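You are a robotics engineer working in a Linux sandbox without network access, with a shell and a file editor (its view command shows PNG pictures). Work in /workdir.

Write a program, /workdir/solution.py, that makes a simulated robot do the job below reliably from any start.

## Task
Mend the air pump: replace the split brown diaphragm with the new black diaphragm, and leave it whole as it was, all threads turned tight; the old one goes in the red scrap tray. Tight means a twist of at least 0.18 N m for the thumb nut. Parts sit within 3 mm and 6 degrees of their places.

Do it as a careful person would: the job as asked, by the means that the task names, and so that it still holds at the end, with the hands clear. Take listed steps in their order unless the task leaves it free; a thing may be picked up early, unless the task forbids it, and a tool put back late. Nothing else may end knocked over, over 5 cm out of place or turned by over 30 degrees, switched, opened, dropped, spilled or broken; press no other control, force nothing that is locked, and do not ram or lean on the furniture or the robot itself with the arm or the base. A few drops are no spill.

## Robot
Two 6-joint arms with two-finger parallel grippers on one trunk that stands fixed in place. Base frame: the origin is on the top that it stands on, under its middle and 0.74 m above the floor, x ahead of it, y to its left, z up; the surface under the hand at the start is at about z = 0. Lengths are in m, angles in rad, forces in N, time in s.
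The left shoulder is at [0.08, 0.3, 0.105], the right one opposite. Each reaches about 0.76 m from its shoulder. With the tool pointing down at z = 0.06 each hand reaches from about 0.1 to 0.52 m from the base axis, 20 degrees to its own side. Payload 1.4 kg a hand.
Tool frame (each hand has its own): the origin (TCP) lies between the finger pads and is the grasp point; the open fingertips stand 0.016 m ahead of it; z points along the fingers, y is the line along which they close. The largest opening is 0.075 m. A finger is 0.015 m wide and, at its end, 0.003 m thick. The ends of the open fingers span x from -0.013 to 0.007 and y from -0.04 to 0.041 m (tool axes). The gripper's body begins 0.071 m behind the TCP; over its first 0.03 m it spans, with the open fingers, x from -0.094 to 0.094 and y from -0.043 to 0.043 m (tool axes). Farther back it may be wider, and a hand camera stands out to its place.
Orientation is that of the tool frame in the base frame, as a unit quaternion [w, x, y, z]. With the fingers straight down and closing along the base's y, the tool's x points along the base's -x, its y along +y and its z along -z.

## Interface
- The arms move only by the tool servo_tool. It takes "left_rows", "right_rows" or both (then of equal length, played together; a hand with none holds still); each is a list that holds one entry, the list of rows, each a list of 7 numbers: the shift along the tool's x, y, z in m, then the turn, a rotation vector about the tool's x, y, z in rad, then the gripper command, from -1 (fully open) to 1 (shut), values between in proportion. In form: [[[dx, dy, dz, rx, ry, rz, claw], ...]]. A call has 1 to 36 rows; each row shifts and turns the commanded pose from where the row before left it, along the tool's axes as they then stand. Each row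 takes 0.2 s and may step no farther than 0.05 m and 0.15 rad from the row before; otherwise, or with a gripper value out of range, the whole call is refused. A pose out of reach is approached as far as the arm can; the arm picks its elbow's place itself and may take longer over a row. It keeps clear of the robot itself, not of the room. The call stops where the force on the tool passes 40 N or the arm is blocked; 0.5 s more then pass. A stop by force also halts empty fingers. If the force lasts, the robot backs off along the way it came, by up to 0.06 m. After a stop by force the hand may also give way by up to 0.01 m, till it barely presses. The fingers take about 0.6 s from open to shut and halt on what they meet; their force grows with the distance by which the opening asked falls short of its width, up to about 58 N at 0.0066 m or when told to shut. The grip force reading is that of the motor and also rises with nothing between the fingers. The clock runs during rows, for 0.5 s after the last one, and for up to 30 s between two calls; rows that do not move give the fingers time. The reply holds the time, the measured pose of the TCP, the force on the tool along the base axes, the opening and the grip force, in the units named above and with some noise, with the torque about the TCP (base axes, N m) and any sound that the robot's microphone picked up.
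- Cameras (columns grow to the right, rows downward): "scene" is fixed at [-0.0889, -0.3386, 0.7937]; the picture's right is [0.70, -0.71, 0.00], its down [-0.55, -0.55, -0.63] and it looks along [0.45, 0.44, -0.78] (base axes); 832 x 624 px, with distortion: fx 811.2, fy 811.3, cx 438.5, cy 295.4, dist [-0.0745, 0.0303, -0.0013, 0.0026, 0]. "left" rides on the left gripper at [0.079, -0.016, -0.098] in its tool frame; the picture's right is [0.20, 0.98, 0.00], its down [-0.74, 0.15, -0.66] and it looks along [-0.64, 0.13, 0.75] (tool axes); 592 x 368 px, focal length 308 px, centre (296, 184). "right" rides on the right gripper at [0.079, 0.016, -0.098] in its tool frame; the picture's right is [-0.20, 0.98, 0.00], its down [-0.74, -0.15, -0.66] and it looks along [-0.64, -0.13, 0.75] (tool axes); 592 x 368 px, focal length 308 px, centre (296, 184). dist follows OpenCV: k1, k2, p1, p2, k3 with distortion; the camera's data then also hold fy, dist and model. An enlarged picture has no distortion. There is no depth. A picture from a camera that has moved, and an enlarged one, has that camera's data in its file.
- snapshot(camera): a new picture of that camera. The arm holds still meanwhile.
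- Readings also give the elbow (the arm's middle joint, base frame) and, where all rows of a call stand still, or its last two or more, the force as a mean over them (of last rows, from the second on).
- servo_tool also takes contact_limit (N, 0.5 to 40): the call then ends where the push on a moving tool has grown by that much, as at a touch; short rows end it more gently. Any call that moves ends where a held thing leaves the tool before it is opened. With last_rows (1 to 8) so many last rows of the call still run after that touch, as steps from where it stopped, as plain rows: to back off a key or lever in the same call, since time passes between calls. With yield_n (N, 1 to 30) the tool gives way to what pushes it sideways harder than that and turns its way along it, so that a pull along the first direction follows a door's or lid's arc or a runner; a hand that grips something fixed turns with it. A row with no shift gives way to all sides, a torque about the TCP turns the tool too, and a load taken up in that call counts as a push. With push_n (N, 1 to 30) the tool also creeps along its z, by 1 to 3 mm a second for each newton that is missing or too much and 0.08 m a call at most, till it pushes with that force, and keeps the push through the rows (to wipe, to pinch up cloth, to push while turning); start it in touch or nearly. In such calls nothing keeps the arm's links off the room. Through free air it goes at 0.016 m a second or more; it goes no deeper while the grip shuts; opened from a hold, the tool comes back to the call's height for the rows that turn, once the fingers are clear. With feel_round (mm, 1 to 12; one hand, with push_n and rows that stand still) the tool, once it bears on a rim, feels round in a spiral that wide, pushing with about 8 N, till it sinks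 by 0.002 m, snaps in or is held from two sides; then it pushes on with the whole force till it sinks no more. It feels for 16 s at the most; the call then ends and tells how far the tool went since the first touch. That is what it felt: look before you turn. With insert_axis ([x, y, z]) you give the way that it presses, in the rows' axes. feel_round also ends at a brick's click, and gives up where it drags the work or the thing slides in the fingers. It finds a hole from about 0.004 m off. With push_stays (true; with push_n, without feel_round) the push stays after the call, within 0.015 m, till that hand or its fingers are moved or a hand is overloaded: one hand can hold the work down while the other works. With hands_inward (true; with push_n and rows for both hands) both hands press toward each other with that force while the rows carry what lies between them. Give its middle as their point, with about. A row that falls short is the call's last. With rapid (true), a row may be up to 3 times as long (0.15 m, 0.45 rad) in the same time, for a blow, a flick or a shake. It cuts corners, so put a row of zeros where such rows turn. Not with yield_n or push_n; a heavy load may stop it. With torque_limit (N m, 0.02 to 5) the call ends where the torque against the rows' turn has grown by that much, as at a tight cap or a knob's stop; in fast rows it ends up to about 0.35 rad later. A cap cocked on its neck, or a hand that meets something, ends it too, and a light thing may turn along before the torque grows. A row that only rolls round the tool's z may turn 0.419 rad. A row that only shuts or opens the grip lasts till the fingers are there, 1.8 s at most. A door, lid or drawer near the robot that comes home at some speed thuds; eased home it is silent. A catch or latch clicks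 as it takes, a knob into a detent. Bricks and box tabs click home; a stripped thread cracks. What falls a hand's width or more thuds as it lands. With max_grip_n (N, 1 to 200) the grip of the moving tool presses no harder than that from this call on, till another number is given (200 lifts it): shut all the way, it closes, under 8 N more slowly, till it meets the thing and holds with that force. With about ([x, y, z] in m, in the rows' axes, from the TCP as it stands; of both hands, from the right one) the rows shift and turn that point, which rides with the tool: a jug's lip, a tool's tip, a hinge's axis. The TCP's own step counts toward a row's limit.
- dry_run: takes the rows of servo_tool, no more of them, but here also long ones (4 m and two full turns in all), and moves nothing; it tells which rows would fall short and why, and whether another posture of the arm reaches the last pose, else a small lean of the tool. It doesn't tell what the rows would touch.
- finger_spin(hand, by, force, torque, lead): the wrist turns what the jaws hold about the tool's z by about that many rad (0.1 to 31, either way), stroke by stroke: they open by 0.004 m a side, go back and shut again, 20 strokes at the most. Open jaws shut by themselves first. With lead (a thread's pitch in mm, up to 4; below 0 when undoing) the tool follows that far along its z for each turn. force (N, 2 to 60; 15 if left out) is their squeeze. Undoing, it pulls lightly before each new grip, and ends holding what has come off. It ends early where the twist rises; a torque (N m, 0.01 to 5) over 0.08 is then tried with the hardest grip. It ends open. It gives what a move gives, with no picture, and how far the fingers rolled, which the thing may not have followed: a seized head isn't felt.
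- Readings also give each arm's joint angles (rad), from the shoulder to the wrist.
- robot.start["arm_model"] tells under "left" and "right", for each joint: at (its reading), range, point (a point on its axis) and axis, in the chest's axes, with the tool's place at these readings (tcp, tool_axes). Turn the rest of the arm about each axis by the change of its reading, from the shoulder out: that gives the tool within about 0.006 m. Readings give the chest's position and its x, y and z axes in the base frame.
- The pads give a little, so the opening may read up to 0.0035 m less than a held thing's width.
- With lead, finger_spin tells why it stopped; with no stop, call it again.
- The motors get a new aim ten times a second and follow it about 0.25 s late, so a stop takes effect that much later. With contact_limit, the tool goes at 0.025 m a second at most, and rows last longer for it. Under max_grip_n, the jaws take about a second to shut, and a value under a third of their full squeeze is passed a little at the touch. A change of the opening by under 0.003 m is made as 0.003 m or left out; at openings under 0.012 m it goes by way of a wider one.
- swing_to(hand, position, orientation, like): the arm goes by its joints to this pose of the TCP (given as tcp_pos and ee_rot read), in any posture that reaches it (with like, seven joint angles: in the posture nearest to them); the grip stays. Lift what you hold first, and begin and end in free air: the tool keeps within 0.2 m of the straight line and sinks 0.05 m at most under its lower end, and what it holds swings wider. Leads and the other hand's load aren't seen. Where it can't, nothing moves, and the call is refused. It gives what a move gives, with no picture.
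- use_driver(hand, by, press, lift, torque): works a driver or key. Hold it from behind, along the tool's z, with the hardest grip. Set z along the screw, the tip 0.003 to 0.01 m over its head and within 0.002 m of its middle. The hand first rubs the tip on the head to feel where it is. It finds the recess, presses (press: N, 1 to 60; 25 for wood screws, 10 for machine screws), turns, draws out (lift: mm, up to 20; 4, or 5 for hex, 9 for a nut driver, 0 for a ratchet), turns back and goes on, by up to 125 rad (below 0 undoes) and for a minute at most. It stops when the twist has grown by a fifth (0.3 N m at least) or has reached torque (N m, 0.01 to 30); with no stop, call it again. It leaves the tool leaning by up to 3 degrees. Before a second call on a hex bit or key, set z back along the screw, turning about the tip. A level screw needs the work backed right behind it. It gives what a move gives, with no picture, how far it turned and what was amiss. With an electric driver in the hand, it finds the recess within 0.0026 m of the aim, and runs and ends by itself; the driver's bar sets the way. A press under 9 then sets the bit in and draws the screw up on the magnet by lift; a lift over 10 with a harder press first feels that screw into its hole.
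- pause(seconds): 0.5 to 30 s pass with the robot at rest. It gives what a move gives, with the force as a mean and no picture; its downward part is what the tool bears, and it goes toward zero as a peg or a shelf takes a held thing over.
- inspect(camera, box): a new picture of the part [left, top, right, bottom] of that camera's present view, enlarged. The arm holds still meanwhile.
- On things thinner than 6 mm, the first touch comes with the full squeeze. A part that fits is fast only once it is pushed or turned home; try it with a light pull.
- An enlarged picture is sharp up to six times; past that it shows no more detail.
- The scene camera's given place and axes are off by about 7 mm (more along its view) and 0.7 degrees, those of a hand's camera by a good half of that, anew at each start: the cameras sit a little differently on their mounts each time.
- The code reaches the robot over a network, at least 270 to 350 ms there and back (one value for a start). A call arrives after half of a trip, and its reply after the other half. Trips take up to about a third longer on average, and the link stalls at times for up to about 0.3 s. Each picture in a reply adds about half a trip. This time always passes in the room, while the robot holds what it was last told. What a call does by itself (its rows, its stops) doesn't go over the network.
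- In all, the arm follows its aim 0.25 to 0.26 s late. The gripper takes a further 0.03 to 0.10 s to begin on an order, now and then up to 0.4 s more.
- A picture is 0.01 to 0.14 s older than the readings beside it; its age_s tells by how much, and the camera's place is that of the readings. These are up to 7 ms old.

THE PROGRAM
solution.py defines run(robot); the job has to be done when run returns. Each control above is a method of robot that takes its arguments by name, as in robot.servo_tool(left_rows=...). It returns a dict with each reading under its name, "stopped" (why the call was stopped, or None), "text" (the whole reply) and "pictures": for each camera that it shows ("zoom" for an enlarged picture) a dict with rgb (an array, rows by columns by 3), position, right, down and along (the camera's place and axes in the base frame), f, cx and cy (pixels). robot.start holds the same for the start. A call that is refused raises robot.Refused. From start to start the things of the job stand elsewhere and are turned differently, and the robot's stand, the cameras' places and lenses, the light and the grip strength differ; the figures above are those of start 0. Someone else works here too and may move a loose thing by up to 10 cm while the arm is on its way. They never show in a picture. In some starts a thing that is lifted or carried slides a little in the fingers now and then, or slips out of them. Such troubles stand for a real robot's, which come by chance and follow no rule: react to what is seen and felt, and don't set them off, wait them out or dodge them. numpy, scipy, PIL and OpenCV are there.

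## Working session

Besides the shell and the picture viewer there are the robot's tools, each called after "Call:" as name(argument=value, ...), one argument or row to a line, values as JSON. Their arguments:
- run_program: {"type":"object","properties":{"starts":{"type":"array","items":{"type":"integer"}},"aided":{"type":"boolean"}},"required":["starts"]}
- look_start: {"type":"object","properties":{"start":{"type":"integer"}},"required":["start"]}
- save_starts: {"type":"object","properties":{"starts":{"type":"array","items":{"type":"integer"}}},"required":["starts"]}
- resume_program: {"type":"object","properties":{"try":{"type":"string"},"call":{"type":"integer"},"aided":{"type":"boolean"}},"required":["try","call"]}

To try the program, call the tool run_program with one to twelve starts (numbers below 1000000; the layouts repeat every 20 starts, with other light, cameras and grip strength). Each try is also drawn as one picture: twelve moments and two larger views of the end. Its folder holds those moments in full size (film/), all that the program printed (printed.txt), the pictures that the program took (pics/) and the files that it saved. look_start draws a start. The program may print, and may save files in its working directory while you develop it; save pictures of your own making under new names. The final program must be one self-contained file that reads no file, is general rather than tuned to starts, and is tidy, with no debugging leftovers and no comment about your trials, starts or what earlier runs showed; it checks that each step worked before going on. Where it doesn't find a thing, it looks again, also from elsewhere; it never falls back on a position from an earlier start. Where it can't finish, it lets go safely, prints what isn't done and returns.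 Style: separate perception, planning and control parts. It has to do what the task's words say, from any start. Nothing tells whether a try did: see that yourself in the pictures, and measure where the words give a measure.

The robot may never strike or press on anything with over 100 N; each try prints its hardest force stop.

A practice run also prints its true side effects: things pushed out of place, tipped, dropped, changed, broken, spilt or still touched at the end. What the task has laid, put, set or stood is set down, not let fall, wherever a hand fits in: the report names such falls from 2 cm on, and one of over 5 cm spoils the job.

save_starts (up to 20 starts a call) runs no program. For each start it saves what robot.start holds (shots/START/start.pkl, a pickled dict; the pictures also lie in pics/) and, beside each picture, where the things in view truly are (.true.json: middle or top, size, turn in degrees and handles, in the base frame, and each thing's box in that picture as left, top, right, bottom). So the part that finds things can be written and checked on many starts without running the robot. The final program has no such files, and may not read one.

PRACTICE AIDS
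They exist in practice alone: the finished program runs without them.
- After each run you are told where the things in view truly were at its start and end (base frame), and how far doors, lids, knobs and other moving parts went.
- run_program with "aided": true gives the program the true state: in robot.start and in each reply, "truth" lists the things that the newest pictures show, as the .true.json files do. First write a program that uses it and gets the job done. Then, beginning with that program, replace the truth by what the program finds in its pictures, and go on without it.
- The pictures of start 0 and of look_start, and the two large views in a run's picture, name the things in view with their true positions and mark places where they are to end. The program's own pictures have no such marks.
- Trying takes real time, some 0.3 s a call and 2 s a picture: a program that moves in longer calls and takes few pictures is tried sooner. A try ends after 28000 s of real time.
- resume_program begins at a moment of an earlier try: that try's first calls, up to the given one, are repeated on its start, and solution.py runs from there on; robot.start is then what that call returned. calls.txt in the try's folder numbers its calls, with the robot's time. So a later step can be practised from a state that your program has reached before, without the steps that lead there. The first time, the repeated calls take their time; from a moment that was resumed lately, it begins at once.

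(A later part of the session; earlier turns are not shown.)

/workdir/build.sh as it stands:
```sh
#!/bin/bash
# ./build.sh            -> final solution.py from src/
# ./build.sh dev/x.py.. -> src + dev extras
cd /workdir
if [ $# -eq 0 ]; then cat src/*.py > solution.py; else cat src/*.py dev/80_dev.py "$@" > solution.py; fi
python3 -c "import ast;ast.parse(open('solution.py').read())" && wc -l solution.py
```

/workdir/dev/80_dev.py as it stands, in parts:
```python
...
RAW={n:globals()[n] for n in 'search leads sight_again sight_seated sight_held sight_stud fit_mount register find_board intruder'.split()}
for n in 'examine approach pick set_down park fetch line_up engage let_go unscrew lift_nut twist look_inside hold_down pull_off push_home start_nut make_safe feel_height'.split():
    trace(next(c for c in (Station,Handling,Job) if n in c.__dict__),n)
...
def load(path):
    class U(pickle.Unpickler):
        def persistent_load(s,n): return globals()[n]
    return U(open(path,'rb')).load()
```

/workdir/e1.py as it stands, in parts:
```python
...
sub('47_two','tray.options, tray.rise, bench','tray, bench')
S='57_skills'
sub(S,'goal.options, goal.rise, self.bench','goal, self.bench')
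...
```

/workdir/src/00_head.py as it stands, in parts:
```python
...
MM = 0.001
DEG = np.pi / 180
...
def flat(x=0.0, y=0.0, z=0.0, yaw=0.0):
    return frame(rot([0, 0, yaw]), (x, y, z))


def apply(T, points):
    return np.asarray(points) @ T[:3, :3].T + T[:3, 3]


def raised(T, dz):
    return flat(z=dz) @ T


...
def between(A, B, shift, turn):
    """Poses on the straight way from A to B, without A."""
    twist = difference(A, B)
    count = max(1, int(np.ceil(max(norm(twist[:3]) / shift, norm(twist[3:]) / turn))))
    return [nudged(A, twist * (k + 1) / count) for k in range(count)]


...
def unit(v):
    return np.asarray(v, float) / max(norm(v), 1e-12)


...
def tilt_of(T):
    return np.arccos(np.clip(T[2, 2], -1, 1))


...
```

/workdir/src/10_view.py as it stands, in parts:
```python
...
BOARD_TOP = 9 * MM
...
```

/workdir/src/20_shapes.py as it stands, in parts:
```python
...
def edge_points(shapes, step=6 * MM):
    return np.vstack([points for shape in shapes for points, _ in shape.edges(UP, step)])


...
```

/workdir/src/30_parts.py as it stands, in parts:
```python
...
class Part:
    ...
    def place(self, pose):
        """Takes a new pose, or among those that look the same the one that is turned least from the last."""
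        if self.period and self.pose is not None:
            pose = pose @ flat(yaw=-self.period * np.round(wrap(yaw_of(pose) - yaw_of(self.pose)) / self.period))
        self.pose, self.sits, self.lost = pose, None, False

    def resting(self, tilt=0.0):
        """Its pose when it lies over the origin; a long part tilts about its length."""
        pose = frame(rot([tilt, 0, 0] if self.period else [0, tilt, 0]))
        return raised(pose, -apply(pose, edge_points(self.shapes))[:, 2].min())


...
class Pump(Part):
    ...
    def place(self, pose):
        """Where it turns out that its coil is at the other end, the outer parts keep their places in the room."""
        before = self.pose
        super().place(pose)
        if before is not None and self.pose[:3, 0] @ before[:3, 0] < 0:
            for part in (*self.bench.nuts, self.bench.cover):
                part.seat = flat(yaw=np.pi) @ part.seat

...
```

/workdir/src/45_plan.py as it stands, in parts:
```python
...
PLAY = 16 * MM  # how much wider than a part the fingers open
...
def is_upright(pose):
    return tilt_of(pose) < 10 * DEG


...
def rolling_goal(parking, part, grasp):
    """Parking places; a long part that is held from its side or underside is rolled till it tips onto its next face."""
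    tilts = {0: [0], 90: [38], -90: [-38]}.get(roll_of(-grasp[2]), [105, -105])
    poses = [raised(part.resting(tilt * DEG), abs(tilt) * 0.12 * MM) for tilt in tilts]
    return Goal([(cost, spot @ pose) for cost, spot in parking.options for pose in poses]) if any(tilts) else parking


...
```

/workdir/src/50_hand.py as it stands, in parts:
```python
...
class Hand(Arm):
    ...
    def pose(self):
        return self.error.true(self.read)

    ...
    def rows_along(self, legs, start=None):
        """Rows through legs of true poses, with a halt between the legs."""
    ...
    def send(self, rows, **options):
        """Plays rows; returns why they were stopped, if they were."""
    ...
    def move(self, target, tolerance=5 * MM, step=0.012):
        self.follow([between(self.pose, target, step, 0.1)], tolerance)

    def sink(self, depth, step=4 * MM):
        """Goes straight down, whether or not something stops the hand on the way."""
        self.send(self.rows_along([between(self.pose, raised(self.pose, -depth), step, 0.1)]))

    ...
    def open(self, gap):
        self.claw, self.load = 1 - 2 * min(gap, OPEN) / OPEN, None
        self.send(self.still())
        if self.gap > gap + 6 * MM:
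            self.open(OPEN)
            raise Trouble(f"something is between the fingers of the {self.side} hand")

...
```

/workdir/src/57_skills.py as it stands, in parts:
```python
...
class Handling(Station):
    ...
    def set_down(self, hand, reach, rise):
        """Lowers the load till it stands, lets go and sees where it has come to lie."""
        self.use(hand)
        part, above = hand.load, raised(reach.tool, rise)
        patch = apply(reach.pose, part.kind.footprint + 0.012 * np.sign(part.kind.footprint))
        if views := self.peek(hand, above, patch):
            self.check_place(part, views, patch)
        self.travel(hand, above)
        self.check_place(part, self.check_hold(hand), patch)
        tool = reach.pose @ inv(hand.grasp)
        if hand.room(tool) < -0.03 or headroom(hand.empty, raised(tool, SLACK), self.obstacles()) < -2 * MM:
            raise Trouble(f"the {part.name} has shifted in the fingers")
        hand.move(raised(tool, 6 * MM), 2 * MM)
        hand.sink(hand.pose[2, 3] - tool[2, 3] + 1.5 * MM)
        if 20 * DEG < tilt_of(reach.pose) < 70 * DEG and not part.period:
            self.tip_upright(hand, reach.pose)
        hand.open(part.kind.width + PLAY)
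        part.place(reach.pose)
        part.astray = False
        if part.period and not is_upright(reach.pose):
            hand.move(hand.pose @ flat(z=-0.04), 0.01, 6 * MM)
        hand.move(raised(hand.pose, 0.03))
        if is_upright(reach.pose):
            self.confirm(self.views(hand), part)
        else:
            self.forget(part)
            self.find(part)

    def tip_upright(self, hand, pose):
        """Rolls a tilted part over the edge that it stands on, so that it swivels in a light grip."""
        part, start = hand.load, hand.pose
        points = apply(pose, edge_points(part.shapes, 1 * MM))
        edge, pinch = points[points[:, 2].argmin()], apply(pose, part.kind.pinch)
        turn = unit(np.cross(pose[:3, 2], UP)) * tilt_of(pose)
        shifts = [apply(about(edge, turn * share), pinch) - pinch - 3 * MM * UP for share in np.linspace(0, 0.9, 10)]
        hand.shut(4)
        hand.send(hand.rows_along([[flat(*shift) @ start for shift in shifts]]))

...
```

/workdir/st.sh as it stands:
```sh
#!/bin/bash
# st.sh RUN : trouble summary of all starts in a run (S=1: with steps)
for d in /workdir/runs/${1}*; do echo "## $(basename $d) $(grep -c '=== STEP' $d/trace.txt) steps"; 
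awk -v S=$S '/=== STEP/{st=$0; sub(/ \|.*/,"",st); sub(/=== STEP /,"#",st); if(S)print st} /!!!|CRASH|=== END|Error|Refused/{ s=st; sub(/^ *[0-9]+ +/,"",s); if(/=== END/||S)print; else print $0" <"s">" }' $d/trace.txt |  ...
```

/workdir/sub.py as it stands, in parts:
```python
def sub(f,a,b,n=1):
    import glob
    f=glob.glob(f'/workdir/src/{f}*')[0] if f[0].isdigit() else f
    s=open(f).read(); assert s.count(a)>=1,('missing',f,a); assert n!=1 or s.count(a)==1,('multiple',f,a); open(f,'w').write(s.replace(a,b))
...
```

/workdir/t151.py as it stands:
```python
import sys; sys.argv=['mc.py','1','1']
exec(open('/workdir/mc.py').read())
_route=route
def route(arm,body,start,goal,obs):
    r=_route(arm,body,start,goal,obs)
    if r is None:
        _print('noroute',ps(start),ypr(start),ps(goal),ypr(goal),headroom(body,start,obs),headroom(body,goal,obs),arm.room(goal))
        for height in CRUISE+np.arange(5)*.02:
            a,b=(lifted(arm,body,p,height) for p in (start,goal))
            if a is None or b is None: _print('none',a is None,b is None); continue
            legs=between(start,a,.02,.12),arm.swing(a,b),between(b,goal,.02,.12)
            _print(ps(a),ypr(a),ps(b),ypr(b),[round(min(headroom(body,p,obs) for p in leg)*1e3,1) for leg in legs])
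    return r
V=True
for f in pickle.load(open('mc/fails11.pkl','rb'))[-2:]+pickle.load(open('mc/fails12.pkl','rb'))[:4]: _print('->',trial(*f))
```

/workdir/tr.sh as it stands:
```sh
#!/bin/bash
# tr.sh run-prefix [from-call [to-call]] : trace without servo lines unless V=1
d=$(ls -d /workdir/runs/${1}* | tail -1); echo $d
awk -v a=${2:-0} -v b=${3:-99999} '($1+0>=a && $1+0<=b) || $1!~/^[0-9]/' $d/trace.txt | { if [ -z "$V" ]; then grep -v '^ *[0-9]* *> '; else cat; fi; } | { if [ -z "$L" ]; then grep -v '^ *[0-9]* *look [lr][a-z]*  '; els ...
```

```bash
cd /workdir; cat dev/r.py; tail -3 solution.py; cat /tmp/mc11.txt /tmp/mc12.txt /tmp/all.txt; ps aux | grep -E "mc.py|hs.py" | head; ls runs/061_start73 | head -30; ./st.sh 061 2>/dev/null | head -5
```

```text
def run(robot): main(robot,resume='/workdir/runs/061_start73/step12.ck',stop=99)
        def persistent_load(s,n): return globals()[n]
    return U(open(path,'rb')).load()
def run(robot): main(robot,resume='/workdir/runs/061_start73/step12.ck',stop=99)
2 cover (263,52,45)y-71t180 gap 6 0: the left hand does not get to its place (it falls short)
2 cover (252,103,45)y-71t180 gap 12 0: the left hand does not get to its place (it falls short)
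agent     5138  0.0  0.1   5260  4236 ?        S    21:42   0:00 sh -c python3 mc.py 11 2 0 2 4 6 8 10 12 14 part=cover > /tmp/mc11.txt 2>&1; python3 mc.py 12 2 1 3 5 7 9 11 13 17 part=cover > /tmp/mc12.txt 2>&1
agent     5177  0.0  0.0   4324  2640 ?        S    21:43   0:00 grep -E mc.py|hs.py
calls.txt
events.pkl
film
film.png
pics
printed.txt
solution.py
step0.ck
step1.ck
step10.ck
step11.ck
step12.ck
step13.ck
step14.ck
step15.ck
step16.ck
step17.ck
step18.ck
step19.ck
step2.ck
step20.ck
step21.ck
step22.ck
step23.ck
step24.ck
step25.ck
step26.ck
step27.ck
step28.ck
step29.ck
## 061_start100 27 steps
 154 !!! DROP thumb nut 1 (284.1,16.8,97.2) y44.2 t1.0 <#5 take off thumb nut 1>
 155 thumb nut 1 has slipped out of left hand. <#5 take off thumb nut 1>
 207 pump has moved. <#7 take off thumb nut 1>
 247 !!! DROP thumb nut 1 (336.3,161.6,102.1) y75.1 t0.2 <#9 take off thumb nut 1>cat: /tmp/mc12.txt: No such file or directory
```

Call:
resume_program(
  try="061_start73",
  call=371,
  aided=true,
)

```text
start 73: the program ran to its end; ended at 1415 s after 226 calls; force stops 0; side effects: none; picture: runs/062_start73/film.png
truly, at the start (base frame, m): air pump chassis middle [0.232, 0.058, 0.043], turned -112.0 degrees; air pump cover middle [0.232, 0.058, 0.049], turned -112.0 degrees; new black diaphragm middle [0.144, 0.306, 0.01], turned -122.0 degrees; thumb nut middle [0.256, 0.119, 0.075], turned -112.0 degrees; thumb nut middle [0.207, -0.003, 0.075], turned -112.0 degrees; scrap top [0.239, -0.111, 0.013], turned -93.0 degrees; grey project board middle [0.31, 0.101, 0.005], turned -93.0 degrees; air pump leaflet middle [0.585, 0.1, 0.133], turned -90.0 degrees; red scrap tray middle [0.239, -0.111, 0.02], turned -93.0 degrees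; orange towel middle [0.389, 0.569, 0.022], its own corners [[0.479, 0.58, 0.003], [0.396, 0.669, 0.003], [0.305, 0.68, 0.022], [0.308, 0.441, 0.005]], 30% lying open; cream laundry basket middle [0.54, -0.635, 0.045], turned 90.0 degrees; teal t-shirt middle [0.544, -0.658, 0.046], its own corners (two of the hem, then the upper outer ends) [[0.662, -0.655, 0.007], [0.533, -0.676, 0.005], [0.63, -0.528, 0.006], [0.622, -0.722, 0.005]], the middle of its top edge [0.428, -0.627, 0.007], 13% lying open
truly, at the end (base frame, m): air pump chassis middle [0.231, 0.059, 0.043], turned -112.0 degrees; magnet arm middle [0.232, 0.061, 0.052], turned -112.0 degrees; air pump cover middle [0.48, 0.304, 0.024], turned 86.0 degrees; new black diaphragm middle [0.259, 0.23, 0.022], turned 41.0 degrees; thumb nut middle [0.302, 0.283, 0.022], turned 71.0 degrees; thumb nut middle [0.342, 0.19, 0.017], turned 16.0 degrees; split brown diaphragm middle [0.235, 0.07, 0.044], turned -112.0 degrees; scrap top [0.239, -0.111, 0.013], turned -93.0 degrees; orange towel middle [0.389, 0.569, 0.022], its own corners [[0.479, 0.58, 0.003], [0.396, 0.669, 0.003], [0.305, 0.68, 0.022], [0.308, 0.441, 0.005]], 30% lying open; folded teal t-shirt middle [0.129, -0.669, 0.029], turned -89.0 degrees; folded teal t-shirt middle [0.146, -0.664, 0.009], turned -91.0 degrees; red scrap tray middle [0.239, -0.111, 0.02], turned -93.0 degrees; cream laundry basket middle [0.54, -0.635, 0.045], turned 90.0 degrees; grey project board middle [0.31, 0.101, 0.005], turned -93.0 degrees; teal t-shirt middle [0.544, -0.658, 0.046], its own corners (two of the hem, then the upper outer ends) [[0.662, -0.655, 0.007], [0.533, -0.676, 0.005], [0.63, -0.528, 0.006], [0.622, -0.722, 0.005]], the middle of its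 top edge [0.428, -0.627, 0.007], 13% lying open
```

```bash
cd /workdir; S=1 N=60 ./st.sh 062; cat /tmp/mc11.txt /tmp/mc12.txt /tmp/all.txt
```

```text
## 062_start73 20 steps
 371 #12 find cover
 383 #13 find new diaphragm
 389 #14 stand cover in a free place
 422 #15 stand cover in a free place
 471 #16 stand cover in a free place
 471 cover seems to lie where no hand can move it.
 471 #17 find cover
 482 #18 stand cover in a free place
 482 cover seems to lie where no hand can move it.
 482 #19 find cover
 496 #20 stand cover in a free place
 496 cover seems to lie where no hand can move it.
 496 #21 find cover
 512 #22 stand cover in a free place
 512 cover seems to lie where no hand can move it.
 512 #23 find cover
 523 #24 stand cover in a free place
 523 cover seems to lie where no hand can move it.
 523 #25 find cover
 533 #26 stand cover in a free place
 533 cover seems to lie where no hand can move it.
 533 #27 find cover
 546 #28 stand cover in a free place
 565 fingers have not got hold of cover.
 565 #29 find cover
 580 #30 stand cover in a free place
 580 cover seems to lie where no hand can move it.
 580 #31 find cover
 597 === END UNDONE stand cover in a free place real 1422s cpu 181s sim 1415s
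2 cover (263,52,45)y-71t180 gap 6 0: the left hand does not get to its place (it falls short)
2 cover (252,103,45)y-71t180 gap 12 0: the left hand does not get to its place (it falls short)
{'cover0': '0/6', 'cover180': '2/6', 'cover90': '0/18'}
{'cover0': '0/4', 'cover180': '0/5', 'cover90': '0/19'}
0 ok 67s picks 7 
1 ok 68s picks 7 
2 ok 64s picks 7 
3 ok 65s picks 7 
4 ok 68s picks 7 
5 ok 79s picks 8 
6 ok 66s picks 8 
7 ok 61s picks 7 
8 ok 60s picks 7 
9 ok 76s picks 8 
10 ok 65s picks 7 
11 ok 85s picks 9 
12 ok 53s picks 7 
13 ok 91s picks 9 
14 ok 67s picks 7 
15 ok 68s picks 7 
16 ok 62s picks 7 
17 ok 57s picks 7 
18 ok 62s picks 7 
19 ok 60s picks 7 
```

View /workdir/runs/062_start73/film.png

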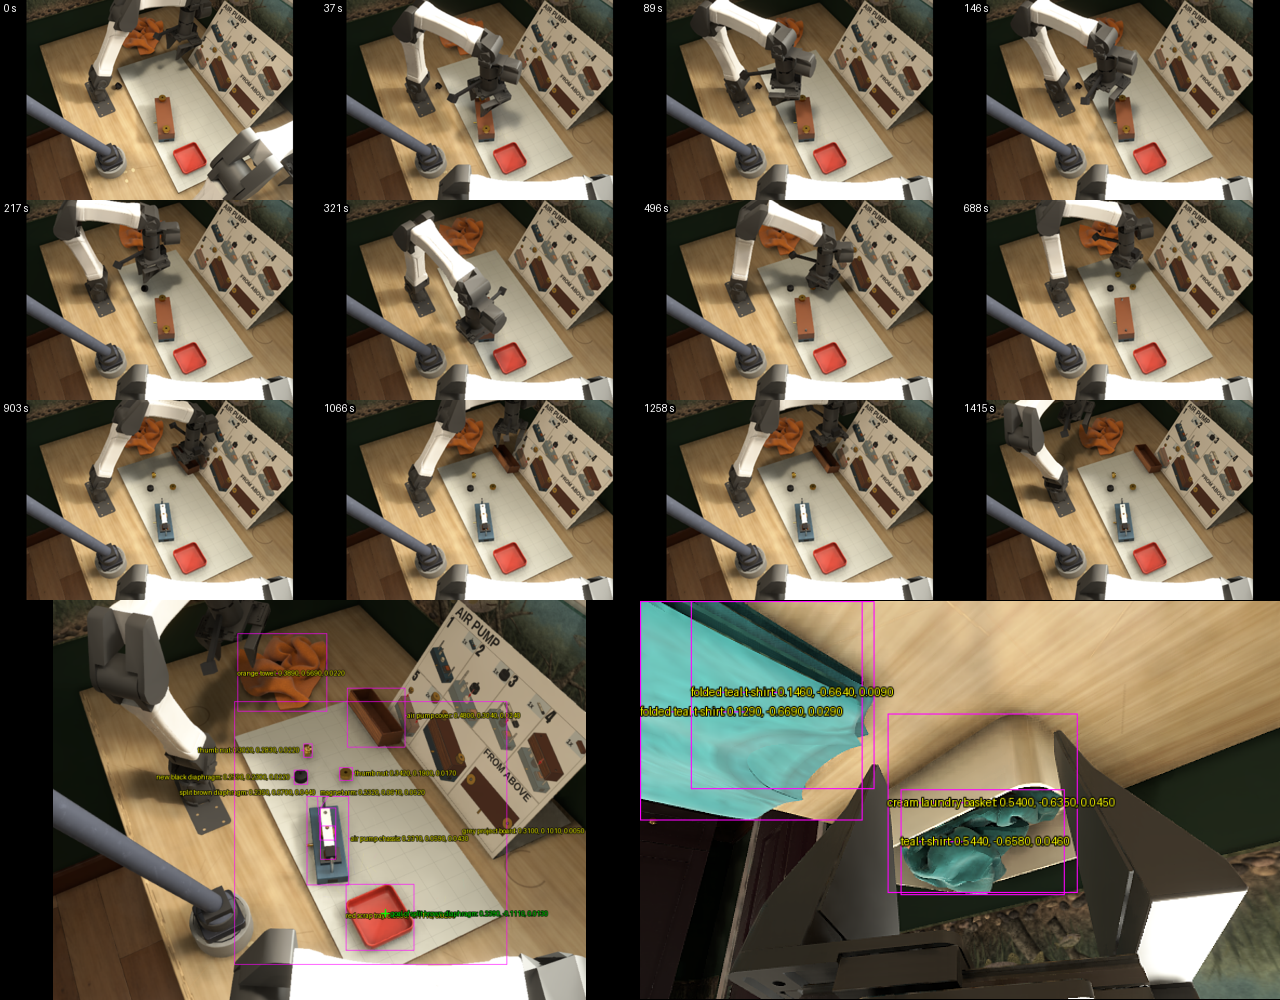

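```bash
cd /workdir; V=1 ./tr.sh 062_start73 371 482 | grep -v leads | cut -c1-200 | head -130
```

```text
/workdir/runs/062_start73
 371 === STEP 12 find the cover | real 742s cpu 1s sim 0s
 371 make_safe 
 372 > l 25r [288.1 352.1 120.9] F [0.7 -0.2 0.1] Mz -0.07 gap 0.0 
 374 > l 14r [287.3 384. 121.8] F [0.9 0.9 -0.7] Mz 0.03 gap 0.0 
 376 > l 4r [336.2 381.5 120.2] F [-3.4 0.3 -2.3] Mz -0.05 gap 0.0 
 377 examine cover [400. 246. 37.]
 378 > l 29r [418.3 217.5 123.7] F [-1.1 0.8 -1.3] Mz 0.01 gap 0.0 
 381 > l 20r [380.8 237.8 121.1] F [-0.7 0.5 -0.5] Mz 0.0 gap 0.0 
 383 search cover -> L0.54 S0.76 n355 v0.91 (419.2,245.6,45.0) y67.3 t180.0 [3.4s]
 383 === STEP 13 find the new diaphragm | real 783s cpu 12s sim 781s
 383 examine new diaphragm [249. 226. 15.]
 384 > l 10r [220.5 200.2 121.8] F [0.1 0.4 0.9] Mz 0.0 gap 0.0 
 387 > l 15r [250.5 280.5 121.4] F [0.9 -0.3 0.] Mz 0.01 gap 0.0 
 389 search new diaphragm -> L0.87 S0.69 n290 v1.00 (249.6,226.0,9.0) y0.0 t0.0 [4.0s]
 389 === STEP 14 stand the cover in a free place | real 803s cpu 20s sim 797s
 389 park cover
 390 > dry every row is in reach
 390 plan cover -> transfer left c7.8 reach c0.3 (419.2,245.6,45.0) y67.3 t180.0 tool[67.3 0. 0.] [7.1s]
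 390 pick cover transfer left c7.8 reach c0.3 (419.2,245.6,45.0) y67.3 t180.0 tool[67.3 0. 0.]
 390 approach left cover (419.2,245.6,48.0) y-112.7 t180.0
 391 > l 1r [250.8 281.2 120.5] F [0.3 -0.1 -0.4] Mz 0.02 gap 71.7 
 392 > l 22r [430.8 245. 101.8] F [2. -0.5 1.6] Mz 0.01 gap 71.7 
 393 confirm cover L0.86 S0.94 n132 v0.74 (419.4,245.5,45.0) y67.1 t180.0 d [0.1 -0.1 -0.2]
 394 > l 3r [431.4 246.1 70.6] F [5.6 -0.2 1.7] Mz 0.03 gap 71.7 
 395 confirm cover L0.83 S0.96 n164 v0.74 (419.4,245.7,45.0) y67.1 t180.0 d [0. 0.2 0.]
 396 > l 2r [431.3 244.9 48.2] F [0.7 0. 1.8] Mz -0.03 gap 71.7 
 397 confirm cover L0.85 S0.94 n189 v0.81 (419.2,246.1,45.0) y67.1 t180.0 d [-0.2 0.4 0.]
 398 > l 1r max_grip_n=20 [431. 245.1 45.6] F [0. 0.3 0.] Mz 0.01 gap 55.8 
 400 > l 5r [430.7 246.8 70.5] F [-0.8 -0.3 -1.6] Mz 0.03 gap 55.8 
 401 > l 1r [431.7 245.4 75.9] F [0.2 0.1 -0.8] Mz 0.0 gap 55.8 
 402 held cover gap55.8 [-1.1 0. -0.4] L0.81 S0.98 n147 [0.1 0.1 1.1 -0.2] | slip L0.80 S0.98 n146 [1.1 0.1 0.7 -0.5]
 402 reach_for left -> reach c7.5 (419.2,306.2,57.8) y88.9 t105.0 tool[89.3 -0.1 -74.9] 
 402 set_down left reach c7.5 (419.2,306.2,57.8) y88.9 t105.0 tool[89.3 -0.1 -74.9] 0.025
 403 > l 26r [395.2 258.5 149.7] F [0.6 -0.4 -0.4] Mz -0.02 gap 55.8 
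 406 > l 9r [422.8 308.7 106.8] F [-0.8 0.6 3.2] Mz -0.01 gap 55.8 
 407 held cover gap55.8 [-1.1 0. -0.4] L0.84 S0.84 n124 [0.2 -0.1 0.8 -0.7] | slip L0.86 S0.84 n121 [3.5 -0.1 0.4 -1.1]
 408 > l 3r [421. 308.3 78.] F [-0.3 -0.9 0.6] Mz 0.01 gap 55.8 
 409 > l 2r [421.6 308.5 71.8] F [0.8 -0.1 1.] Mz 0.01 gap 55.8 
 410 > l 1r [421.6 308.8 71.8] F [-0.8 0.8 1.] Mz 0.02 gap 71.7 
 411 > l 7r [384.9 310. 85.9] F [0.8 -0.9 -2.] Mz 0.04 gap 71.7 
 412 > l 3r [383. 309.5 115.] F [0.5 -0.6 -3.4] Mz 0.0 gap 71.7 
 413 > l 36r [438.8 339. 124.5] F [-6.6 0.3 -3.6] Mz 0.07 gap 71.7 
 414 > l 3r [440.3 335. 126.] F [-0.3 0.8 -0.4] Mz -0.01 gap 71.7 
 415 examine cover [457. 323. 18.]
 416 > l 3r [469.7 351.3 124.2] F [-4.6 -0.1 -1.7] Mz 0.0 gap 71.7 
 419 > l 36r [473.7 291.2 121.1] F [-3.2 -0.1 -2.3] Mz -0.05 gap 71.7 
 420 > l 5r [486. 297.1 124.9] F [3. 0.3 1.9] Mz 0.0 gap 71.7 
 422 search cover -> L0.58 S0.78 n311 v0.98 (454.0,304.6,44.7) y90.7 t179.8 [3.9s]
 422 === STEP 15 stand the cover in a free place | real 889s cpu 39s sim 875s
 422 park cover
 423 > dry every row is in reach
 423 plan cover -> transfer left c8.3 reach c0.8 (454.0,304.6,44.7) y90.7 t179.8 tool[-89.3 0.2 0.] [8.1s]
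 423 pick cover transfer left c8.3 reach c0.8 (454.0,304.6,44.7) y90.7 t179.8 tool[-89.3 0.2 0.]
 423 approach left cover (454.0,304.6,47.7) y90.7 t179.8
 424 > l 36r [460.9 306.3 110.9] F [-2. 1.4 -1.7] Mz 0.01 gap 71.7 
 425 > l 3r [465.7 303.4 96.1] F [-5. 0.3 -1.5] Mz -0.01 gap 71.7 
 426 confirm cover L0.71 S0.91 n136 v0.74 (454.2,304.8,44.7) y90.8 t179.8 d [0.2 0.2 0.1]
 427 > l 3r [466.1 301.4 74.9] F [0.5 0.4 1.4] Mz 0.0 gap 71.7 
 428 > l 1r [466.5 300.8 71.7] F [4.1 -0.9 1.8] Mz -0.03 gap 71.7 
 429 confirm cover L0.70 S0.96 n167 v0.74 (454.0,304.8,44.7) y90.8 t179.8 d [-0.2 0.1 0.1]
 430 > l 2r [465.6 300.9 52.1] F [0.9 1. 0.5] Mz -0.02 gap 71.7 
 431 > l 1r [464.9 301.3 49.] F [-1.7 0.1 -0.4] Mz 0.02 gap 71.7 
 432 > l 1r [466.6 301.8 50.4] F [-2.7 -0.7 -0.3] Mz 0.0 gap 71.7 
 433 confirm cover L0.70 S0.94 n186 v0.81 (454.3,304.5,44.7) y90.8 t179.8 d [0.3 -0.3 -0.]
 434 > l 1r max_grip_n=20 [466.7 301.9 49.6] F [1.6 -1.2 -0.2] Mz 0.02 gap 55.8 
 436 > l 6r [464.6 301. 74.6] F [-4.7 1. -3.] Mz -0.02 gap 55.8 
 437 > l 1r [467.3 302.1 80.1] F [-1.4 0.3 -0.7] Mz -0.03 gap 55.8 
 438 held cover gap55.8 [-0.6 -0. 3.2] L0.72 S0.97 n147 [-0.1 0.1 -1.3 0.4] | slip L0.72 S0.97 n151 [-0.8 0.1 -1. 0.6]
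 438 reach_for left -> reach c7.6 (419.2,306.2,57.8) y-91.1 t105.0 tool[88.9 -0.1 -75.] 
 438 set_down left reach c7.6 (419.2,306.2,57.8) y-91.1 t105.0 tool[88.9 -0.1 -75.] 0.025
 439 > l 36r [392.6 259.3 167.6] F [-2.3 -0.9 -1.5] Mz 0.04 gap 55.8 
 440 > l 3r [392.1 259.5 149.2] F [-0.9 -0.8 1.6] Mz -0.01 gap 55.8 
 443 > l 9r [422.3 310.4 103.8] F [-0.4 -1.4 1.1] Mz 0.01 gap 55.8 
 444 held cover gap55.8 [-0.6 -0. 3.2] L0.87 S0.97 n145 [0.1 -0.1 -0.7 -0.3] | slip L0.85 S0.95 n141 [1.3 -0.2 -1.5 -0.3]
 445 > l 2r [419. 310.6 79.3] F [0. -0.5 3.2] Mz 0.01 gap 55.8 
 446 > l 2r [419.5 309.6 71.8] F [-0.2 0.6 1.] Mz 0.0 gap 55.8 
 447 > l 1r [419.1 309.2 73.8] F [0.4 -0.5 -2.] Mz -0.03 gap 71.7 
 448 > l 7r [382.4 311.7 86.] F [1.7 0.6 -1.7] Mz -0.02 gap 71.7 
 449 > l 3r [380. 311.3 114.1] F [0.7 0.9 -3.6] Mz 0.01 gap 71.7 
 450 > l 36r [440.8 336.8 127.1] F [-2.8 -0.2 -0.8] Mz 0.03 gap 71.7 
 451 > l 2r [440.9 336.8 127.2] F [-2.5 -0.7 -0.4] Mz -0.02 gap 71.7 
 453 > l 36r [428.6 275.4 120.8] F [0.7 -1. -1.] Mz -0.04 gap 71.7 
 454 > l 4r [438.7 278. 122.2] F [0.2 -0.7 -0.5] Mz -0.03 gap 71.7 
 455 examine cover [462. 295. 18.]
 456 > l 3r [481.5 269.5 123.6] F [-8. -0.1 -3.8] Mz 0.03 gap 71.7 
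 459 > l 36r [473.5 325.2 120.1] F [2.2 -0.7 1.4] Mz 0.07 gap 71.7 
 460 > l 4r [482.2 320.7 123.2] F [-0.2 0.4 0.5] Mz 0.01 gap 71.7 
 462 search cover -> None [6.2s]
 462 search cover -> None [3.9s]
 463 > l 18r [337.8 382.3 119.4] F [0.9 0. 0.3] Mz -0.04 gap 71.7 
 464 examine cover [472. 338. 18.]
 465 > l 16r [484.8 370.2 125.6] F [-2. -0.7 -0.9] Mz 0.04 gap 71.7 
 468 > l 36r [493.5 308.6 122.2] F [1.4 0.5 0.8] Mz -0.04 gap 71.7 
 469 > l 2r [493.5 309.9 122.] F [-0.6 -0.1 -1.3] Mz -0.02 gap 71.7 
 471 search cover -> L0.55 S0.83 n332 v0.92 (464.9,307.1,43.2) y88.2 t163.1 [4.0s]
 471 === STEP 16 stand the cover in a free place | real 1037s cpu 77s sim 1010s
 471 park cover
 471 plan cover -> None 
 471 !!! Trouble: the cover seems to lie where no hand can move it.
 471 === STEP 17 find the cover | real 1037s cpu 77s sim 1010s
 471 make_safe 
 472 > l 36r [476.9 342.5 121.2] F [-2.1 0.5 -0.6] Mz 0.03 gap 71.7 
 473 > l 4r [483.3 336.1 121.1] F [-0.7 0.1 -1.2] Mz 0.04 gap 71.7 
 475 > l 17r [453.3 319.8 121.2] F [-1.9 0.4 -0.1] Mz 0.0 gap 71.7 
 476 examine cover [458. 315. 18.]
 477 > l 15r [471. 344.2 122.4] F [2. -1.2 0.4] Mz 0.06 gap 71.7 
 480 > l 17r [441.4 322.4 122.8] F [-1.9 0. -0.6] Mz 0.01 gap 71.7 
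 482 search cover -> L0.64 S0.63 n304 v0.97 (464.9,304.6,42.4) y88.4 t164.6 [3.9s]
 482 === STEP 18 stand the cover in a free place | real 1075s cpu 88s sim 1046s
 482 park cover
 482 plan cover -> None 
 482 !!! Trouble: the cover seems to lie where no hand can move it.
 482 === STEP 19 find the cover | real 1075s cpu 88s sim 1046s
 482 make_safe 
```

```bash
cd /workdir && python3 - <<'E'
from sub import *
sub('45_plan','''    poses = [raised(part.resting(tilt * DEG), abs(tilt) * 0.12 * MM) for tilt in tilts]
''','''    poses = [raised(part.resting(tilt * DEG), 0.8 * PLAY) for tilt in tilts]
''')
sub('57_skills','''        if 20 * DEG < tilt_of(reach.pose) < 70 * DEG and not part.period:
            self.tip_upright(hand, reach.pose)
        hand.open(part.kind.width + PLAY)
        part.place(reach.pose)
        part.astray = False
        if part.period and not is_upright(reach.pose):
            hand.move(hand.pose @ flat(z=-0.04), 0.01, 6 * MM)
        hand.move(raised(hand.pose, 0.03))
''','''        if part.period and not is_upright(reach.pose):
            self.slide_out(hand)
        elif 20 * DEG < tilt_of(reach.pose) < 70 * DEG:
            self.tip_upright(hand, reach.pose)
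        hand.open(part.kind.width + PLAY)
        part.place(reach.pose)
        part.astray = False
        hand.move(raised(hand.pose, 0.03))
''')
sub('57_skills','''    def tip_upright(self, hand, pose):''','''    def slide_out(self, hand):
        """Lowers a rolled part onto its edge, and draws the lower finger out from under it."""
        lowest = apply(hand.pose @ hand.grasp, edge_points(hand.load.shapes))[:, 2].min()
        hand.sink(lowest - BOARD_TOP + 2 * MM, 2 * MM)
        hand.open(hand.gap + PLAY / 2)
        back = flat(*unit(hand.pose[:2, 2]) * -0.035, 4 * MM) @ hand.pose
        hand.send(hand.rows_along([between(hand.pose, back, 5 * MM, 0.1)]))

    def tip_upright(self, hand, pose):''')
E
sed -i "s/'examine approach pick set_down park/'examine approach pick set_down slide_out park/" dev/80_dev.py
grep -n "COVER = " -B12 -A6 src/30_parts.py; grep -n "def flat" -A4 src/00_head.py; ./build.sh && python3 lint.py; python3 t151.py | tail -30; ./res.sh 061_start73 12 "'lever'"; cat dev/r.py
```

```text
41-    slants: tuple = (0,)  # the pitches, in degrees, at which it may be propped on something
42-    spares: tuple = ()  # other points, as x and z in millimetres, at which it can be pinched where room is short
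43-    tipping: float = 0  # the tilt from which a round part still settles on its base
44-    fallen: float = 0  # the tilt at which it comes to lie otherwise
45-
46-    @cached_property
47-    def footprint(self):
48-        return np.unique(edge_points(sum(self.patches.values(), []), 0.012).round(3) * [1, 1, 0], axis=0)
49-
50-
51-NUT = Kind({BRASS: KNOB}, 0, (0, 46 * DEG, 90 * DEG, np.pi), (0, 0, 10.5 * MM), 25 * MM, 30, 9 * MM, 22 * MM,
52-           spares=((0, 4), (0, 7)), tipping=28 * DEG, fallen=90 * DEG)
53:COVER = Kind({BROWN: HOOD}, np.pi, (0, 90 * DEG), (0, 0, 18 * MM), 56 * MM, 20, 12 * MM, 54 * MM, (0, 18, -18),
54-             ((0, 31), (30, 24), (-30, 24)))
55-LEVER = Kind({BLACK: MAGNET, None: BAR}, 2 * np.pi, (0,), (15 * MM, 0, 4 * MM), 18 * MM, 20, 11 * MM, 35 * MM,
56-             (0, 14, -14, 30, -30), ((-2, 4), (36, 4), (-22, 4)))
57-NEW = Kind({BLACK: CUP}, 0, (0, 28 * DEG, 90 * DEG, 131 * DEG), (0, 0, 6 * MM), 28 * MM, 15, 9 * MM, 35 * MM,
58-           spares=((0, 2), (0, -1)), tipping=64 * DEG, fallen=131 * DEG)
59-OLD = replace(NEW, patches={TAN: CUP})
56:def flat(x=0.0, y=0.0, z=0.0, yaw=0.0):
57-    return frame(rot([0, 0, yaw]), (x, y, z))
58-
59-
60-def apply(T, points):
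2684 solution.py
unused globals []
unused attrs []
unknown attrs []
lines 2684 over 120: 0
2 pick cover l (263,52,45)y-71t180 [-71   0   0]
12 down cover (248,309,58)y32t105 [ 32   0 -75]
29 pick cover l (247,309,37)y32t90 [32  0  0]
39 down cover (248,309,39)y32t38 [ 32   0 -52]
-> None
2 pick cover l (252,103,45)y-71t180 [-71   0   0]
12 down cover (248,309,58)y32t105 [ 32   0 -75]
29 pick cover l (247,309,37)y32t90 [32  0  0]
39 down cover (248,309,39)y32t38 [ 32   0 -52]
-> None
2810 solution.py
061_start73 call 371
def run(robot): main(robot,resume='/workdir/runs/061_start73/step12.ck',stop='lever')
```

Call:
resume_program(
  try="061_start73",
  call=371,
  aided=true,
)

```text
start 73: the program ran to its end; ended at 1623 s after 297 calls; force stops 0; side effects: none; picture: runs/063_start73/film.png
truly, at the start (base frame, m): air pump chassis middle [0.232, 0.058, 0.043], turned -112.0 degrees; air pump cover middle [0.232, 0.058, 0.049], turned -112.0 degrees; new black diaphragm middle [0.144, 0.306, 0.01], turned -122.0 degrees; thumb nut middle [0.256, 0.119, 0.075], turned -112.0 degrees; thumb nut middle [0.207, -0.003, 0.075], turned -112.0 degrees; scrap top [0.239, -0.111, 0.013], turned -93.0 degrees; grey project board middle [0.31, 0.101, 0.005], turned -93.0 degrees; air pump leaflet middle [0.585, 0.1, 0.133], turned -90.0 degrees; red scrap tray middle [0.239, -0.111, 0.02], turned -93.0 degrees; orange towel middle [0.389, 0.569, 0.022], its own corners [[0.479, 0.58, 0.003], [0.396, 0.669, 0.003], [0.305, 0.68, 0.022], [0.308, 0.441, 0.005]], 30% lying open; cream laundry basket middle [0.54, -0.635, 0.045], turned 90.0 degrees; teal t-shirt middle [0.544, -0.658, 0.046], its own corners (two of the hem, then the upper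 outer ends) [[0.662, -0.655, 0.007], [0.533, -0.676, 0.005], [0.63, -0.528, 0.006], [0.622, -0.722, 0.005]], the middle of its top edge [0.428, -0.627, 0.007], 13% lying open
truly, at the end (base frame, m): air pump chassis middle [0.231, 0.059, 0.043], turned -112.0 degrees; magnet arm middle [0.232, 0.061, 0.052], turned -112.0 degrees; air pump cover middle [0.475, 0.303, 0.025], turned 88.0 degrees; new black diaphragm middle [0.259, 0.23, 0.022], turned 41.0 degrees; thumb nut middle [0.302, 0.283, 0.022], turned 71.0 degrees; thumb nut middle [0.342, 0.19, 0.017], turned 16.0 degrees; split brown diaphragm middle [0.235, 0.07, 0.044], turned -112.0 degrees; scrap top [0.239, -0.11, 0.013], turned -93.0 degrees; orange towel middle [0.389, 0.569, 0.022], its own corners [[0.479, 0.58, 0.003], [0.396, 0.669, 0.003], [0.305, 0.68, 0.022], [0.308, 0.441, 0.005]], 30% lying open; folded teal t-shirt middle [0.129, -0.669, 0.029], turned -89.0 degrees; folded teal t-shirt middle [0.146, -0.664, 0.009], turned -91.0 degrees; red scrap tray middle [0.239, -0.11, 0.02], turned -93.0 degrees; cream laundry basket middle [0.54, -0.635, 0.045], turned 90.0 degrees; grey project board middle [0.31, 0.101, 0.005], turned -93.0 degrees; teal t-shirt middle [0.544, -0.658, 0.046], its own corners (two of the hem, then the upper outer ends) [[0.662, -0.655, 0.007], [0.533, -0.676, 0.005], [0.63, -0.528, 0.006], [0.622, -0.722, 0.005]], the middle of its top edge [0.428, -0.627, 0.007], 13% lying open
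```

```bash
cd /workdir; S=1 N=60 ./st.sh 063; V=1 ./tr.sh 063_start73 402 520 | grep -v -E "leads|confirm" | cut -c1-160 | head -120
```

```text
## 063_start73 18 steps
 371 #12 find cover
 419 #13 find new diaphragm
 425 #14 stand cover in a free place
 461 #15 stand cover in a free place
 500 #16 stand cover in a free place
 540 #17 stand cover in a free place
 590 #18 stand cover in a free place
 590 cover seems to lie where no hand can move it.
 590 #19 find cover
 601 #20 stand cover in a free place
 601 cover seems to lie where no hand can move it.
 601 #21 find cover
 611 #22 stand cover in a free place
 611 cover seems to lie where no hand can move it.
 611 #23 find cover
 627 #24 stand cover in a free place
 627 cover seems to lie where no hand can move it.
 627 #25 find cover
 638 #26 stand cover in a free place
 638 cover seems to lie where no hand can move it.
 638 #27 find cover
 651 #28 stand cover in a free place
 651 cover seems to lie where no hand can move it.
 651 #29 find cover
 668 === END UNDONE stand cover in a free place real 949s cpu 214s sim 1623s
/workdir/runs/063_start73
 403 > l 26r [222.8 469.3 184.] F [0.6 0.3 0.6] Mz -0.02 gap 0.0 
 404 > r 26r [321.4 -193.6 119.2] F [-1.1 -1.3 -1.4] Mz -0.03 gap 74.5 
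 406 > r 17r [359.9 -186. 119.2] F [0.9 1. 0.2] Mz -0.01 gap 74.5 
 408 > r 34r [125.9 -95.8 122.7] F [0.3 0.2 1.1] Mz -0.01 gap 74.5 
 410 > r 30r [204.1 -115.2 121.9] F [0.9 1. -0.2] Mz 0.01 gap 74.5 
 411 examine cover [403. 242. 27.]
 412 > r 36r [247.9 -416. 175.3] F [1. 0.5 1.1] Mz 0.01 gap 74.5 
 413 > r 2r [248. -416. 175.3] F [0.2 0.8 1.2] Mz 0.05 gap 74.5 
 414 > l 24r [424.4 214.1 123.9] F [-2.1 1.5 -0.1] Mz 0.0 gap 0.0 
 417 > l 20r [384.7 231.4 120.] F [-1.4 -0.2 -0.4] Mz 0.04 gap 0.0 
 419 search cover -> L0.51 S0.74 n363 v0.91 (419.1,245.3,45.0) y67.2 t180.0 [4.1s]
 419 === STEP 13 find the new diaphragm | real 169s cpu 34s sim 920s
 419 examine new diaphragm [249. 226. 15.]
 420 > l 10r [219. 200.7 123.2] F [0.9 0.8 0.6] Mz 0.01 gap 0.0 
 423 > l 15r [250.5 279.1 120.6] F [-0.7 -0.4 0.] Mz -0.01 gap 0.0 
 425 search new diaphragm -> L0.87 S0.71 n294 v0.99 (249.6,226.1,9.0) y0.0 t0.0 [4.2s]
 425 === STEP 14 stand the cover in a free place | real 196s cpu 47s sim 941s
 425 park cover
 426 > dry every row is in reach
 426 plan cover -> transfer left c7.9 reach c0.3 (419.1,245.3,45.0) y67.2 t180.0 tool[67.2 0. -0.] [7.8s]
 426 pick cover transfer left c7.9 reach c0.3 (419.1,245.3,45.0) y67.2 t180.0 tool[67.2 0. -0.]
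 426 approach left cover (419.1,245.3,48.0) y-112.8 t180.0
 427 > l 1r [250.8 280.1 120.3] F [-1.4 0.1 -0.5] Mz 0.02 gap 71.7 
 428 > l 22r [429.9 244.1 99.6] F [2.6 -1. 1.1] Mz -0.04 gap 71.7 
 430 > l 3r [431.3 246.4 72.8] F [1.6 -0.5 1.6] Mz -0.05 gap 71.7 
 431 > l 1r [432.3 245.7 69.1] F [0.1 1. 0.3] Mz -0.03 gap 71.7 
 433 > l 2r [431.1 246.5 48.] F [1.1 -0.4 0.7] Mz -0.02 gap 71.7 
 435 > l 1r max_grip_n=20 [430.6 247.5 45.2] F [-1. -0.5 0.3] Mz 0.03 gap 55.8 
 437 > l 5r [431.9 247.5 72.2] F [3.3 -0.1 0.4] Mz -0.01 gap 55.8 
 438 held cover gap55.8 [0.5 0.1 -0.3] L0.80 S0.96 n142 [0. 0. 0.2 -0.3] | slip L0.80 S0.97 n143 [0.3 0. 0.2 -0.4]
 438 reach_for left -> reach c7.4 (419.2,306.2,58.0) y88.9 t105.0 tool[88.9 -0.3 -74.7] 
 438 set_down left reach c7.4 (419.2,306.2,58.0) y88.9 t105.0 tool[88.9 -0.3 -74.7] 0.025
 439 > l 27r [395.1 260.5 148.6] F [-0.1 -0.1 0.8] Mz 0.02 gap 55.8 
 442 > l 9r [423.2 311.3 102.5] F [-1. 0. 1.6] Mz 0.04 gap 55.8 
 443 held cover gap55.8 [0.5 0.1 -0.3] L0.85 S0.94 n138 [0.1 -0.2 -0. -0.6] | slip L0.84 S0.80 n116 [1.3 -0.1 -1.5 0.1]
 444 > l 2r [422.5 309. 80.4] F [-0.3 -0.4 1.8] Mz 0.0 gap 55.8 
 445 > l 3r [422. 309.8 71.6] F [0.9 0.3 2.1] Mz 0.05 gap 55.8 
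 445 slide_out left
 446 > l 7r [422.3 309.7 64.4] F [-2.3 -1.8 5.3] Mz 0.05 gap 55.8 
 447 > l 1r [422.9 308.9 69.] F [-1.5 0.6 2.8] Mz 0.0 gap 63.6 
 448 > l 8r [389.4 312. 68.5] F [1.3 -0.5 0.] Mz 0.04 gap 63.6 
 449 > l 1r [389.7 311.9 72.6] F [0.3 0.3 3.1] Mz 0.02 gap 71.7 
 450 > l 3r [387.4 311.2 95.3] F [-0.6 -0.3 -0.8] Mz -0.01 gap 71.7 
 451 > l 1r [390.3 312.8 104.5] F [0.3 -0.2 -3.1] Mz 0.04 gap 71.7 
 452 > l 36r [438.4 341.4 121.5] F [-1. 1.2 0.2] Mz 0.02 gap 71.7 
 453 > l 4r [440.5 335.8 126.] F [-1.6 -0.2 -0.3] Mz 0.02 gap 71.7 
 454 examine cover [457. 321. 18.]
 455 > l 3r [470.2 348.8 124.4] F [-3.6 0. -2.4] Mz -0.07 gap 71.7 
 458 > l 36r [473. 288.4 121.4] F [-3.9 0.1 -1.3] Mz -0.1 gap 71.7 
 459 > l 5r [484.6 295.7 122.6] F [-1.2 0. 0.] Mz -0.01 gap 71.7 
 461 search cover -> L0.60 S0.77 n304 v0.98 (454.1,303.7,44.8) y91.3 t179.6 [3.6s]
 461 === STEP 15 stand the cover in a free place | real 288s cpu 67s sim 1024s
 461 park cover
 462 > dry every row is in reach
 462 plan cover -> transfer left c8.4 reach c0.8 (454.1,303.7,44.8) y91.3 t179.6 tool[-88.7 0.4 -0.] [7.2s]
 462 pick cover transfer left c8.4 reach c0.8 (454.1,303.7,44.8) y91.3 t179.6 tool[-88.7 0.4 -0.]
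 462 approach left cover (454.1,303.7,47.8) y91.3 t179.6
 463 > l 36r [460.8 305.5 113.1] F [-6.7 0. -2.] Mz 0.04 gap 71.7 
 464 > l 3r [467.5 302.2 101.5] F [1. -0.6 1.3] Mz 0.01 gap 71.7 
 466 > l 3r [464.9 300. 69.9] F [5. -0.1 1.2] Mz 0.02 gap 71.7 
 467 > l 1r [465.4 298.6 71.6] F [-2.6 0.7 -0.3] Mz 0.0 gap 71.7 
 469 > l 2r [466.2 298.4 54.1] F [1.8 0.8 0.4] Mz -0.03 gap 71.7 
 470 > l 1r [465.6 298.8 50.1] F [-1.3 1.8 -0.3] Mz -0.05 gap 71.7 
 472 > l 1r max_grip_n=20 [465.9 298.7 48.7] F [2. -0.3 1.5] Mz -0.02 gap 55.8 
 474 > l 5r [464.4 299. 73.] F [-0.3 0.3 -1.6] Mz -0.01 gap 55.8 
 475 > l 1r [466.7 298.1 79.4] F [-4.4 0.8 -2.4] Mz -0.01 gap 55.8 
 476 held cover gap55.8 [-0. -0.1 2.1] L0.68 S0.96 n144 [-0.1 0.1 -0.9 0.3] | slip L0.69 S0.97 n145 [-0.8 0.1 -0.7 0.4]
 476 reach_for left -> reach c7.5 (419.2,306.2,58.0) y-91.1 t105.0 tool[88.5 0. -75.2] 
 476 set_down left reach c7.5 (419.2,306.2,58.0) y-91.1 t105.0 tool[88.5 0. -75.2] 0.025
 477 > l 36r [393.8 259.9 169.2] F [1.2 -0.9 0.7] Mz 0.05 gap 55.8 
 478 > l 3r [393.6 259.9 148.7] F [-4.4 -0.6 0.1] Mz 0.0 gap 55.8 
 481 > l 9r [421.1 309.3 103.7] F [-0.7 -0.5 4.2] Mz 0.03 gap 55.8 
 482 held cover gap55.8 [-0. -0.1 2.1] L0.84 S0.94 n138 [0.1 -0.1 -0.7 -0.3] | slip L0.88 S0.93 n136 [1.5 -0.1 -1.2 -0.5]
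 483 > l 2r [420.6 309.2 79.] F [-1.8 -2.2 3.8] Mz 0.03 gap 55.8 
 484 > l 2r [419.9 309.2 70.8] F [-0.5 0.3 2.7] Mz 0.04 gap 55.8 
 484 slide_out left
 485 > l 6r [421.1 309.2 64.6] F [-1.3 -0.8 3.5] Mz 0.15 gap 55.8 
 486 > l 1r [422.2 308.7 69.] F [-2.4 0.5 2.8] Mz -0.01 gap 63.6 
 487 > l 8r [388.7 312.3 68.3] F [-0.2 -1.5 -0.9] Mz 0.02 gap 63.6 
 488 > l 1r [388.1 312.1 73.5] F [-0.5 -0.2 1.9] Mz -0.02 gap 71.7 
 489 > l 3r [387.4 311.3 95.2] F [0.6 -0.5 -0.9] Mz 0.0 gap 71.7 
 490 > l 1r [388.1 312.7 105.4] F [1.7 -0.8 -2.3] Mz 0.02 gap 71.7 
 491 > l 36r [438.3 342. 121.8] F [-5.4 -0.2 -2.4] Mz 0.05 gap 71.7 
 492 > l 4r [439.7 335.2 127.8] F [-3.1 -0.1 -1.4] Mz 0.0 gap 71.7 
 493 examine cover [463. 321. 18.]
 494 > l 4r [484.3 347.5 121.9] F [-4.1 -0.5 -1.1] Mz 0.04 gap 71.7 
 497 > l 36r [468.3 286.9 122.1] F [5.6 -0.2 2.] Mz -0.06 gap 71.7 
 498 > l 7r [488.9 296.5 124.4] F [-1.2 -0.2 0.] Mz 0.0 gap 71.7 
 500 search cover -> L0.61 S0.78 n298 v0.98 (457.8,302.5,42.9) y89.4 t178.8 [3.8s]
 500 === STEP 16 stand the cover in a free place | real 397s cpu 86s sim 1114s
 500 park cover
 501 > dry every row is in reach
 501 plan cover -> transfer left c8.4 reach c0.8 (457.8,302.5,42.9) y-90.6 t178.8 tool[-90.6 0.3 -1.1] [6.6s]
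 501 pick cover transfer left c8.4 reach c0.8 (457.8,302.5,42.9) y-90.6 t178.8 tool[-90.6 0.3 -1.1]
 501 approach left cover (457.8,302.5,45.9) y89.4 t178.8
 502 > l 36r [465.4 301.8 113.2] F [-2.6 1.9 -2.] Mz 0.04 gap 71.7 
 503 > l 3r [469.5 301.4 94.6] F [-5.1 0.4 -1.9] Mz 0.04 gap 71.7 
 505 > l 3r [470.5 298.5 71.1] F [2.3 0.7 0.6] Mz -0.01 gap 71.7 
 507 > l 2r [471.1 295.4 51.8] F [1.4 -0.8 0.8] Mz -0.02 gap 71.7 
 508 > l 1r [469.8 295.5 47.3] F [-7.2 3.3 -1.] Mz -0.03 gap 71.7 
 509 > l 1r [470.4 297.8 48.] F [2.7 -0.5 0.4] Mz 0.04 gap 71.7 
 511 > l 1r max_grip_n=20 [470. 297.8 46.3] F [-0.6 0.4 0.] Mz -0.05 gap 55.8 
 513 > l 5r [469.5 297.5 71.1] F [-2.7 0.8 -3.8] Mz -0.02 gap 55.8 
 514 > l 1r [470.2 297.9 76.8] F [0.5 0.8 -1.9] Mz -0.07 gap 55.8 
 515 held cover gap55.8 [-1. -0.1 1.8] L0.70 S0.97 n148 [0.1 0.2 -1.4 0.6] | slip L0.70 S0.97 n148 [0.9 0.2 -2. 0.5]
 515 reach_for left -> reach c7.6 (419.2,306.2,58.0) y88.9 t105.0 tool[88.9 -0.1 -75.4] 
 515 set_down left reach c7.6 (419.2,306.2,58.0) y88.9 t105.0 tool[88.9 -0.1 -75.4] 0.025
 516 > l 36r [400.2 260.4 164.3] F [1.4 -0.2 0.5] Mz -0.02 gap 55.8 
 517 > l 4r [394.1 261.3 149.9] F [-0.6 -1.2 0.5] Mz 0.0 gap 55.8 
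 520 > l 9r [422.8 307.6 102.2] F [0.9 0.8 2.7] Mz -0.02 gap 55.8 
```

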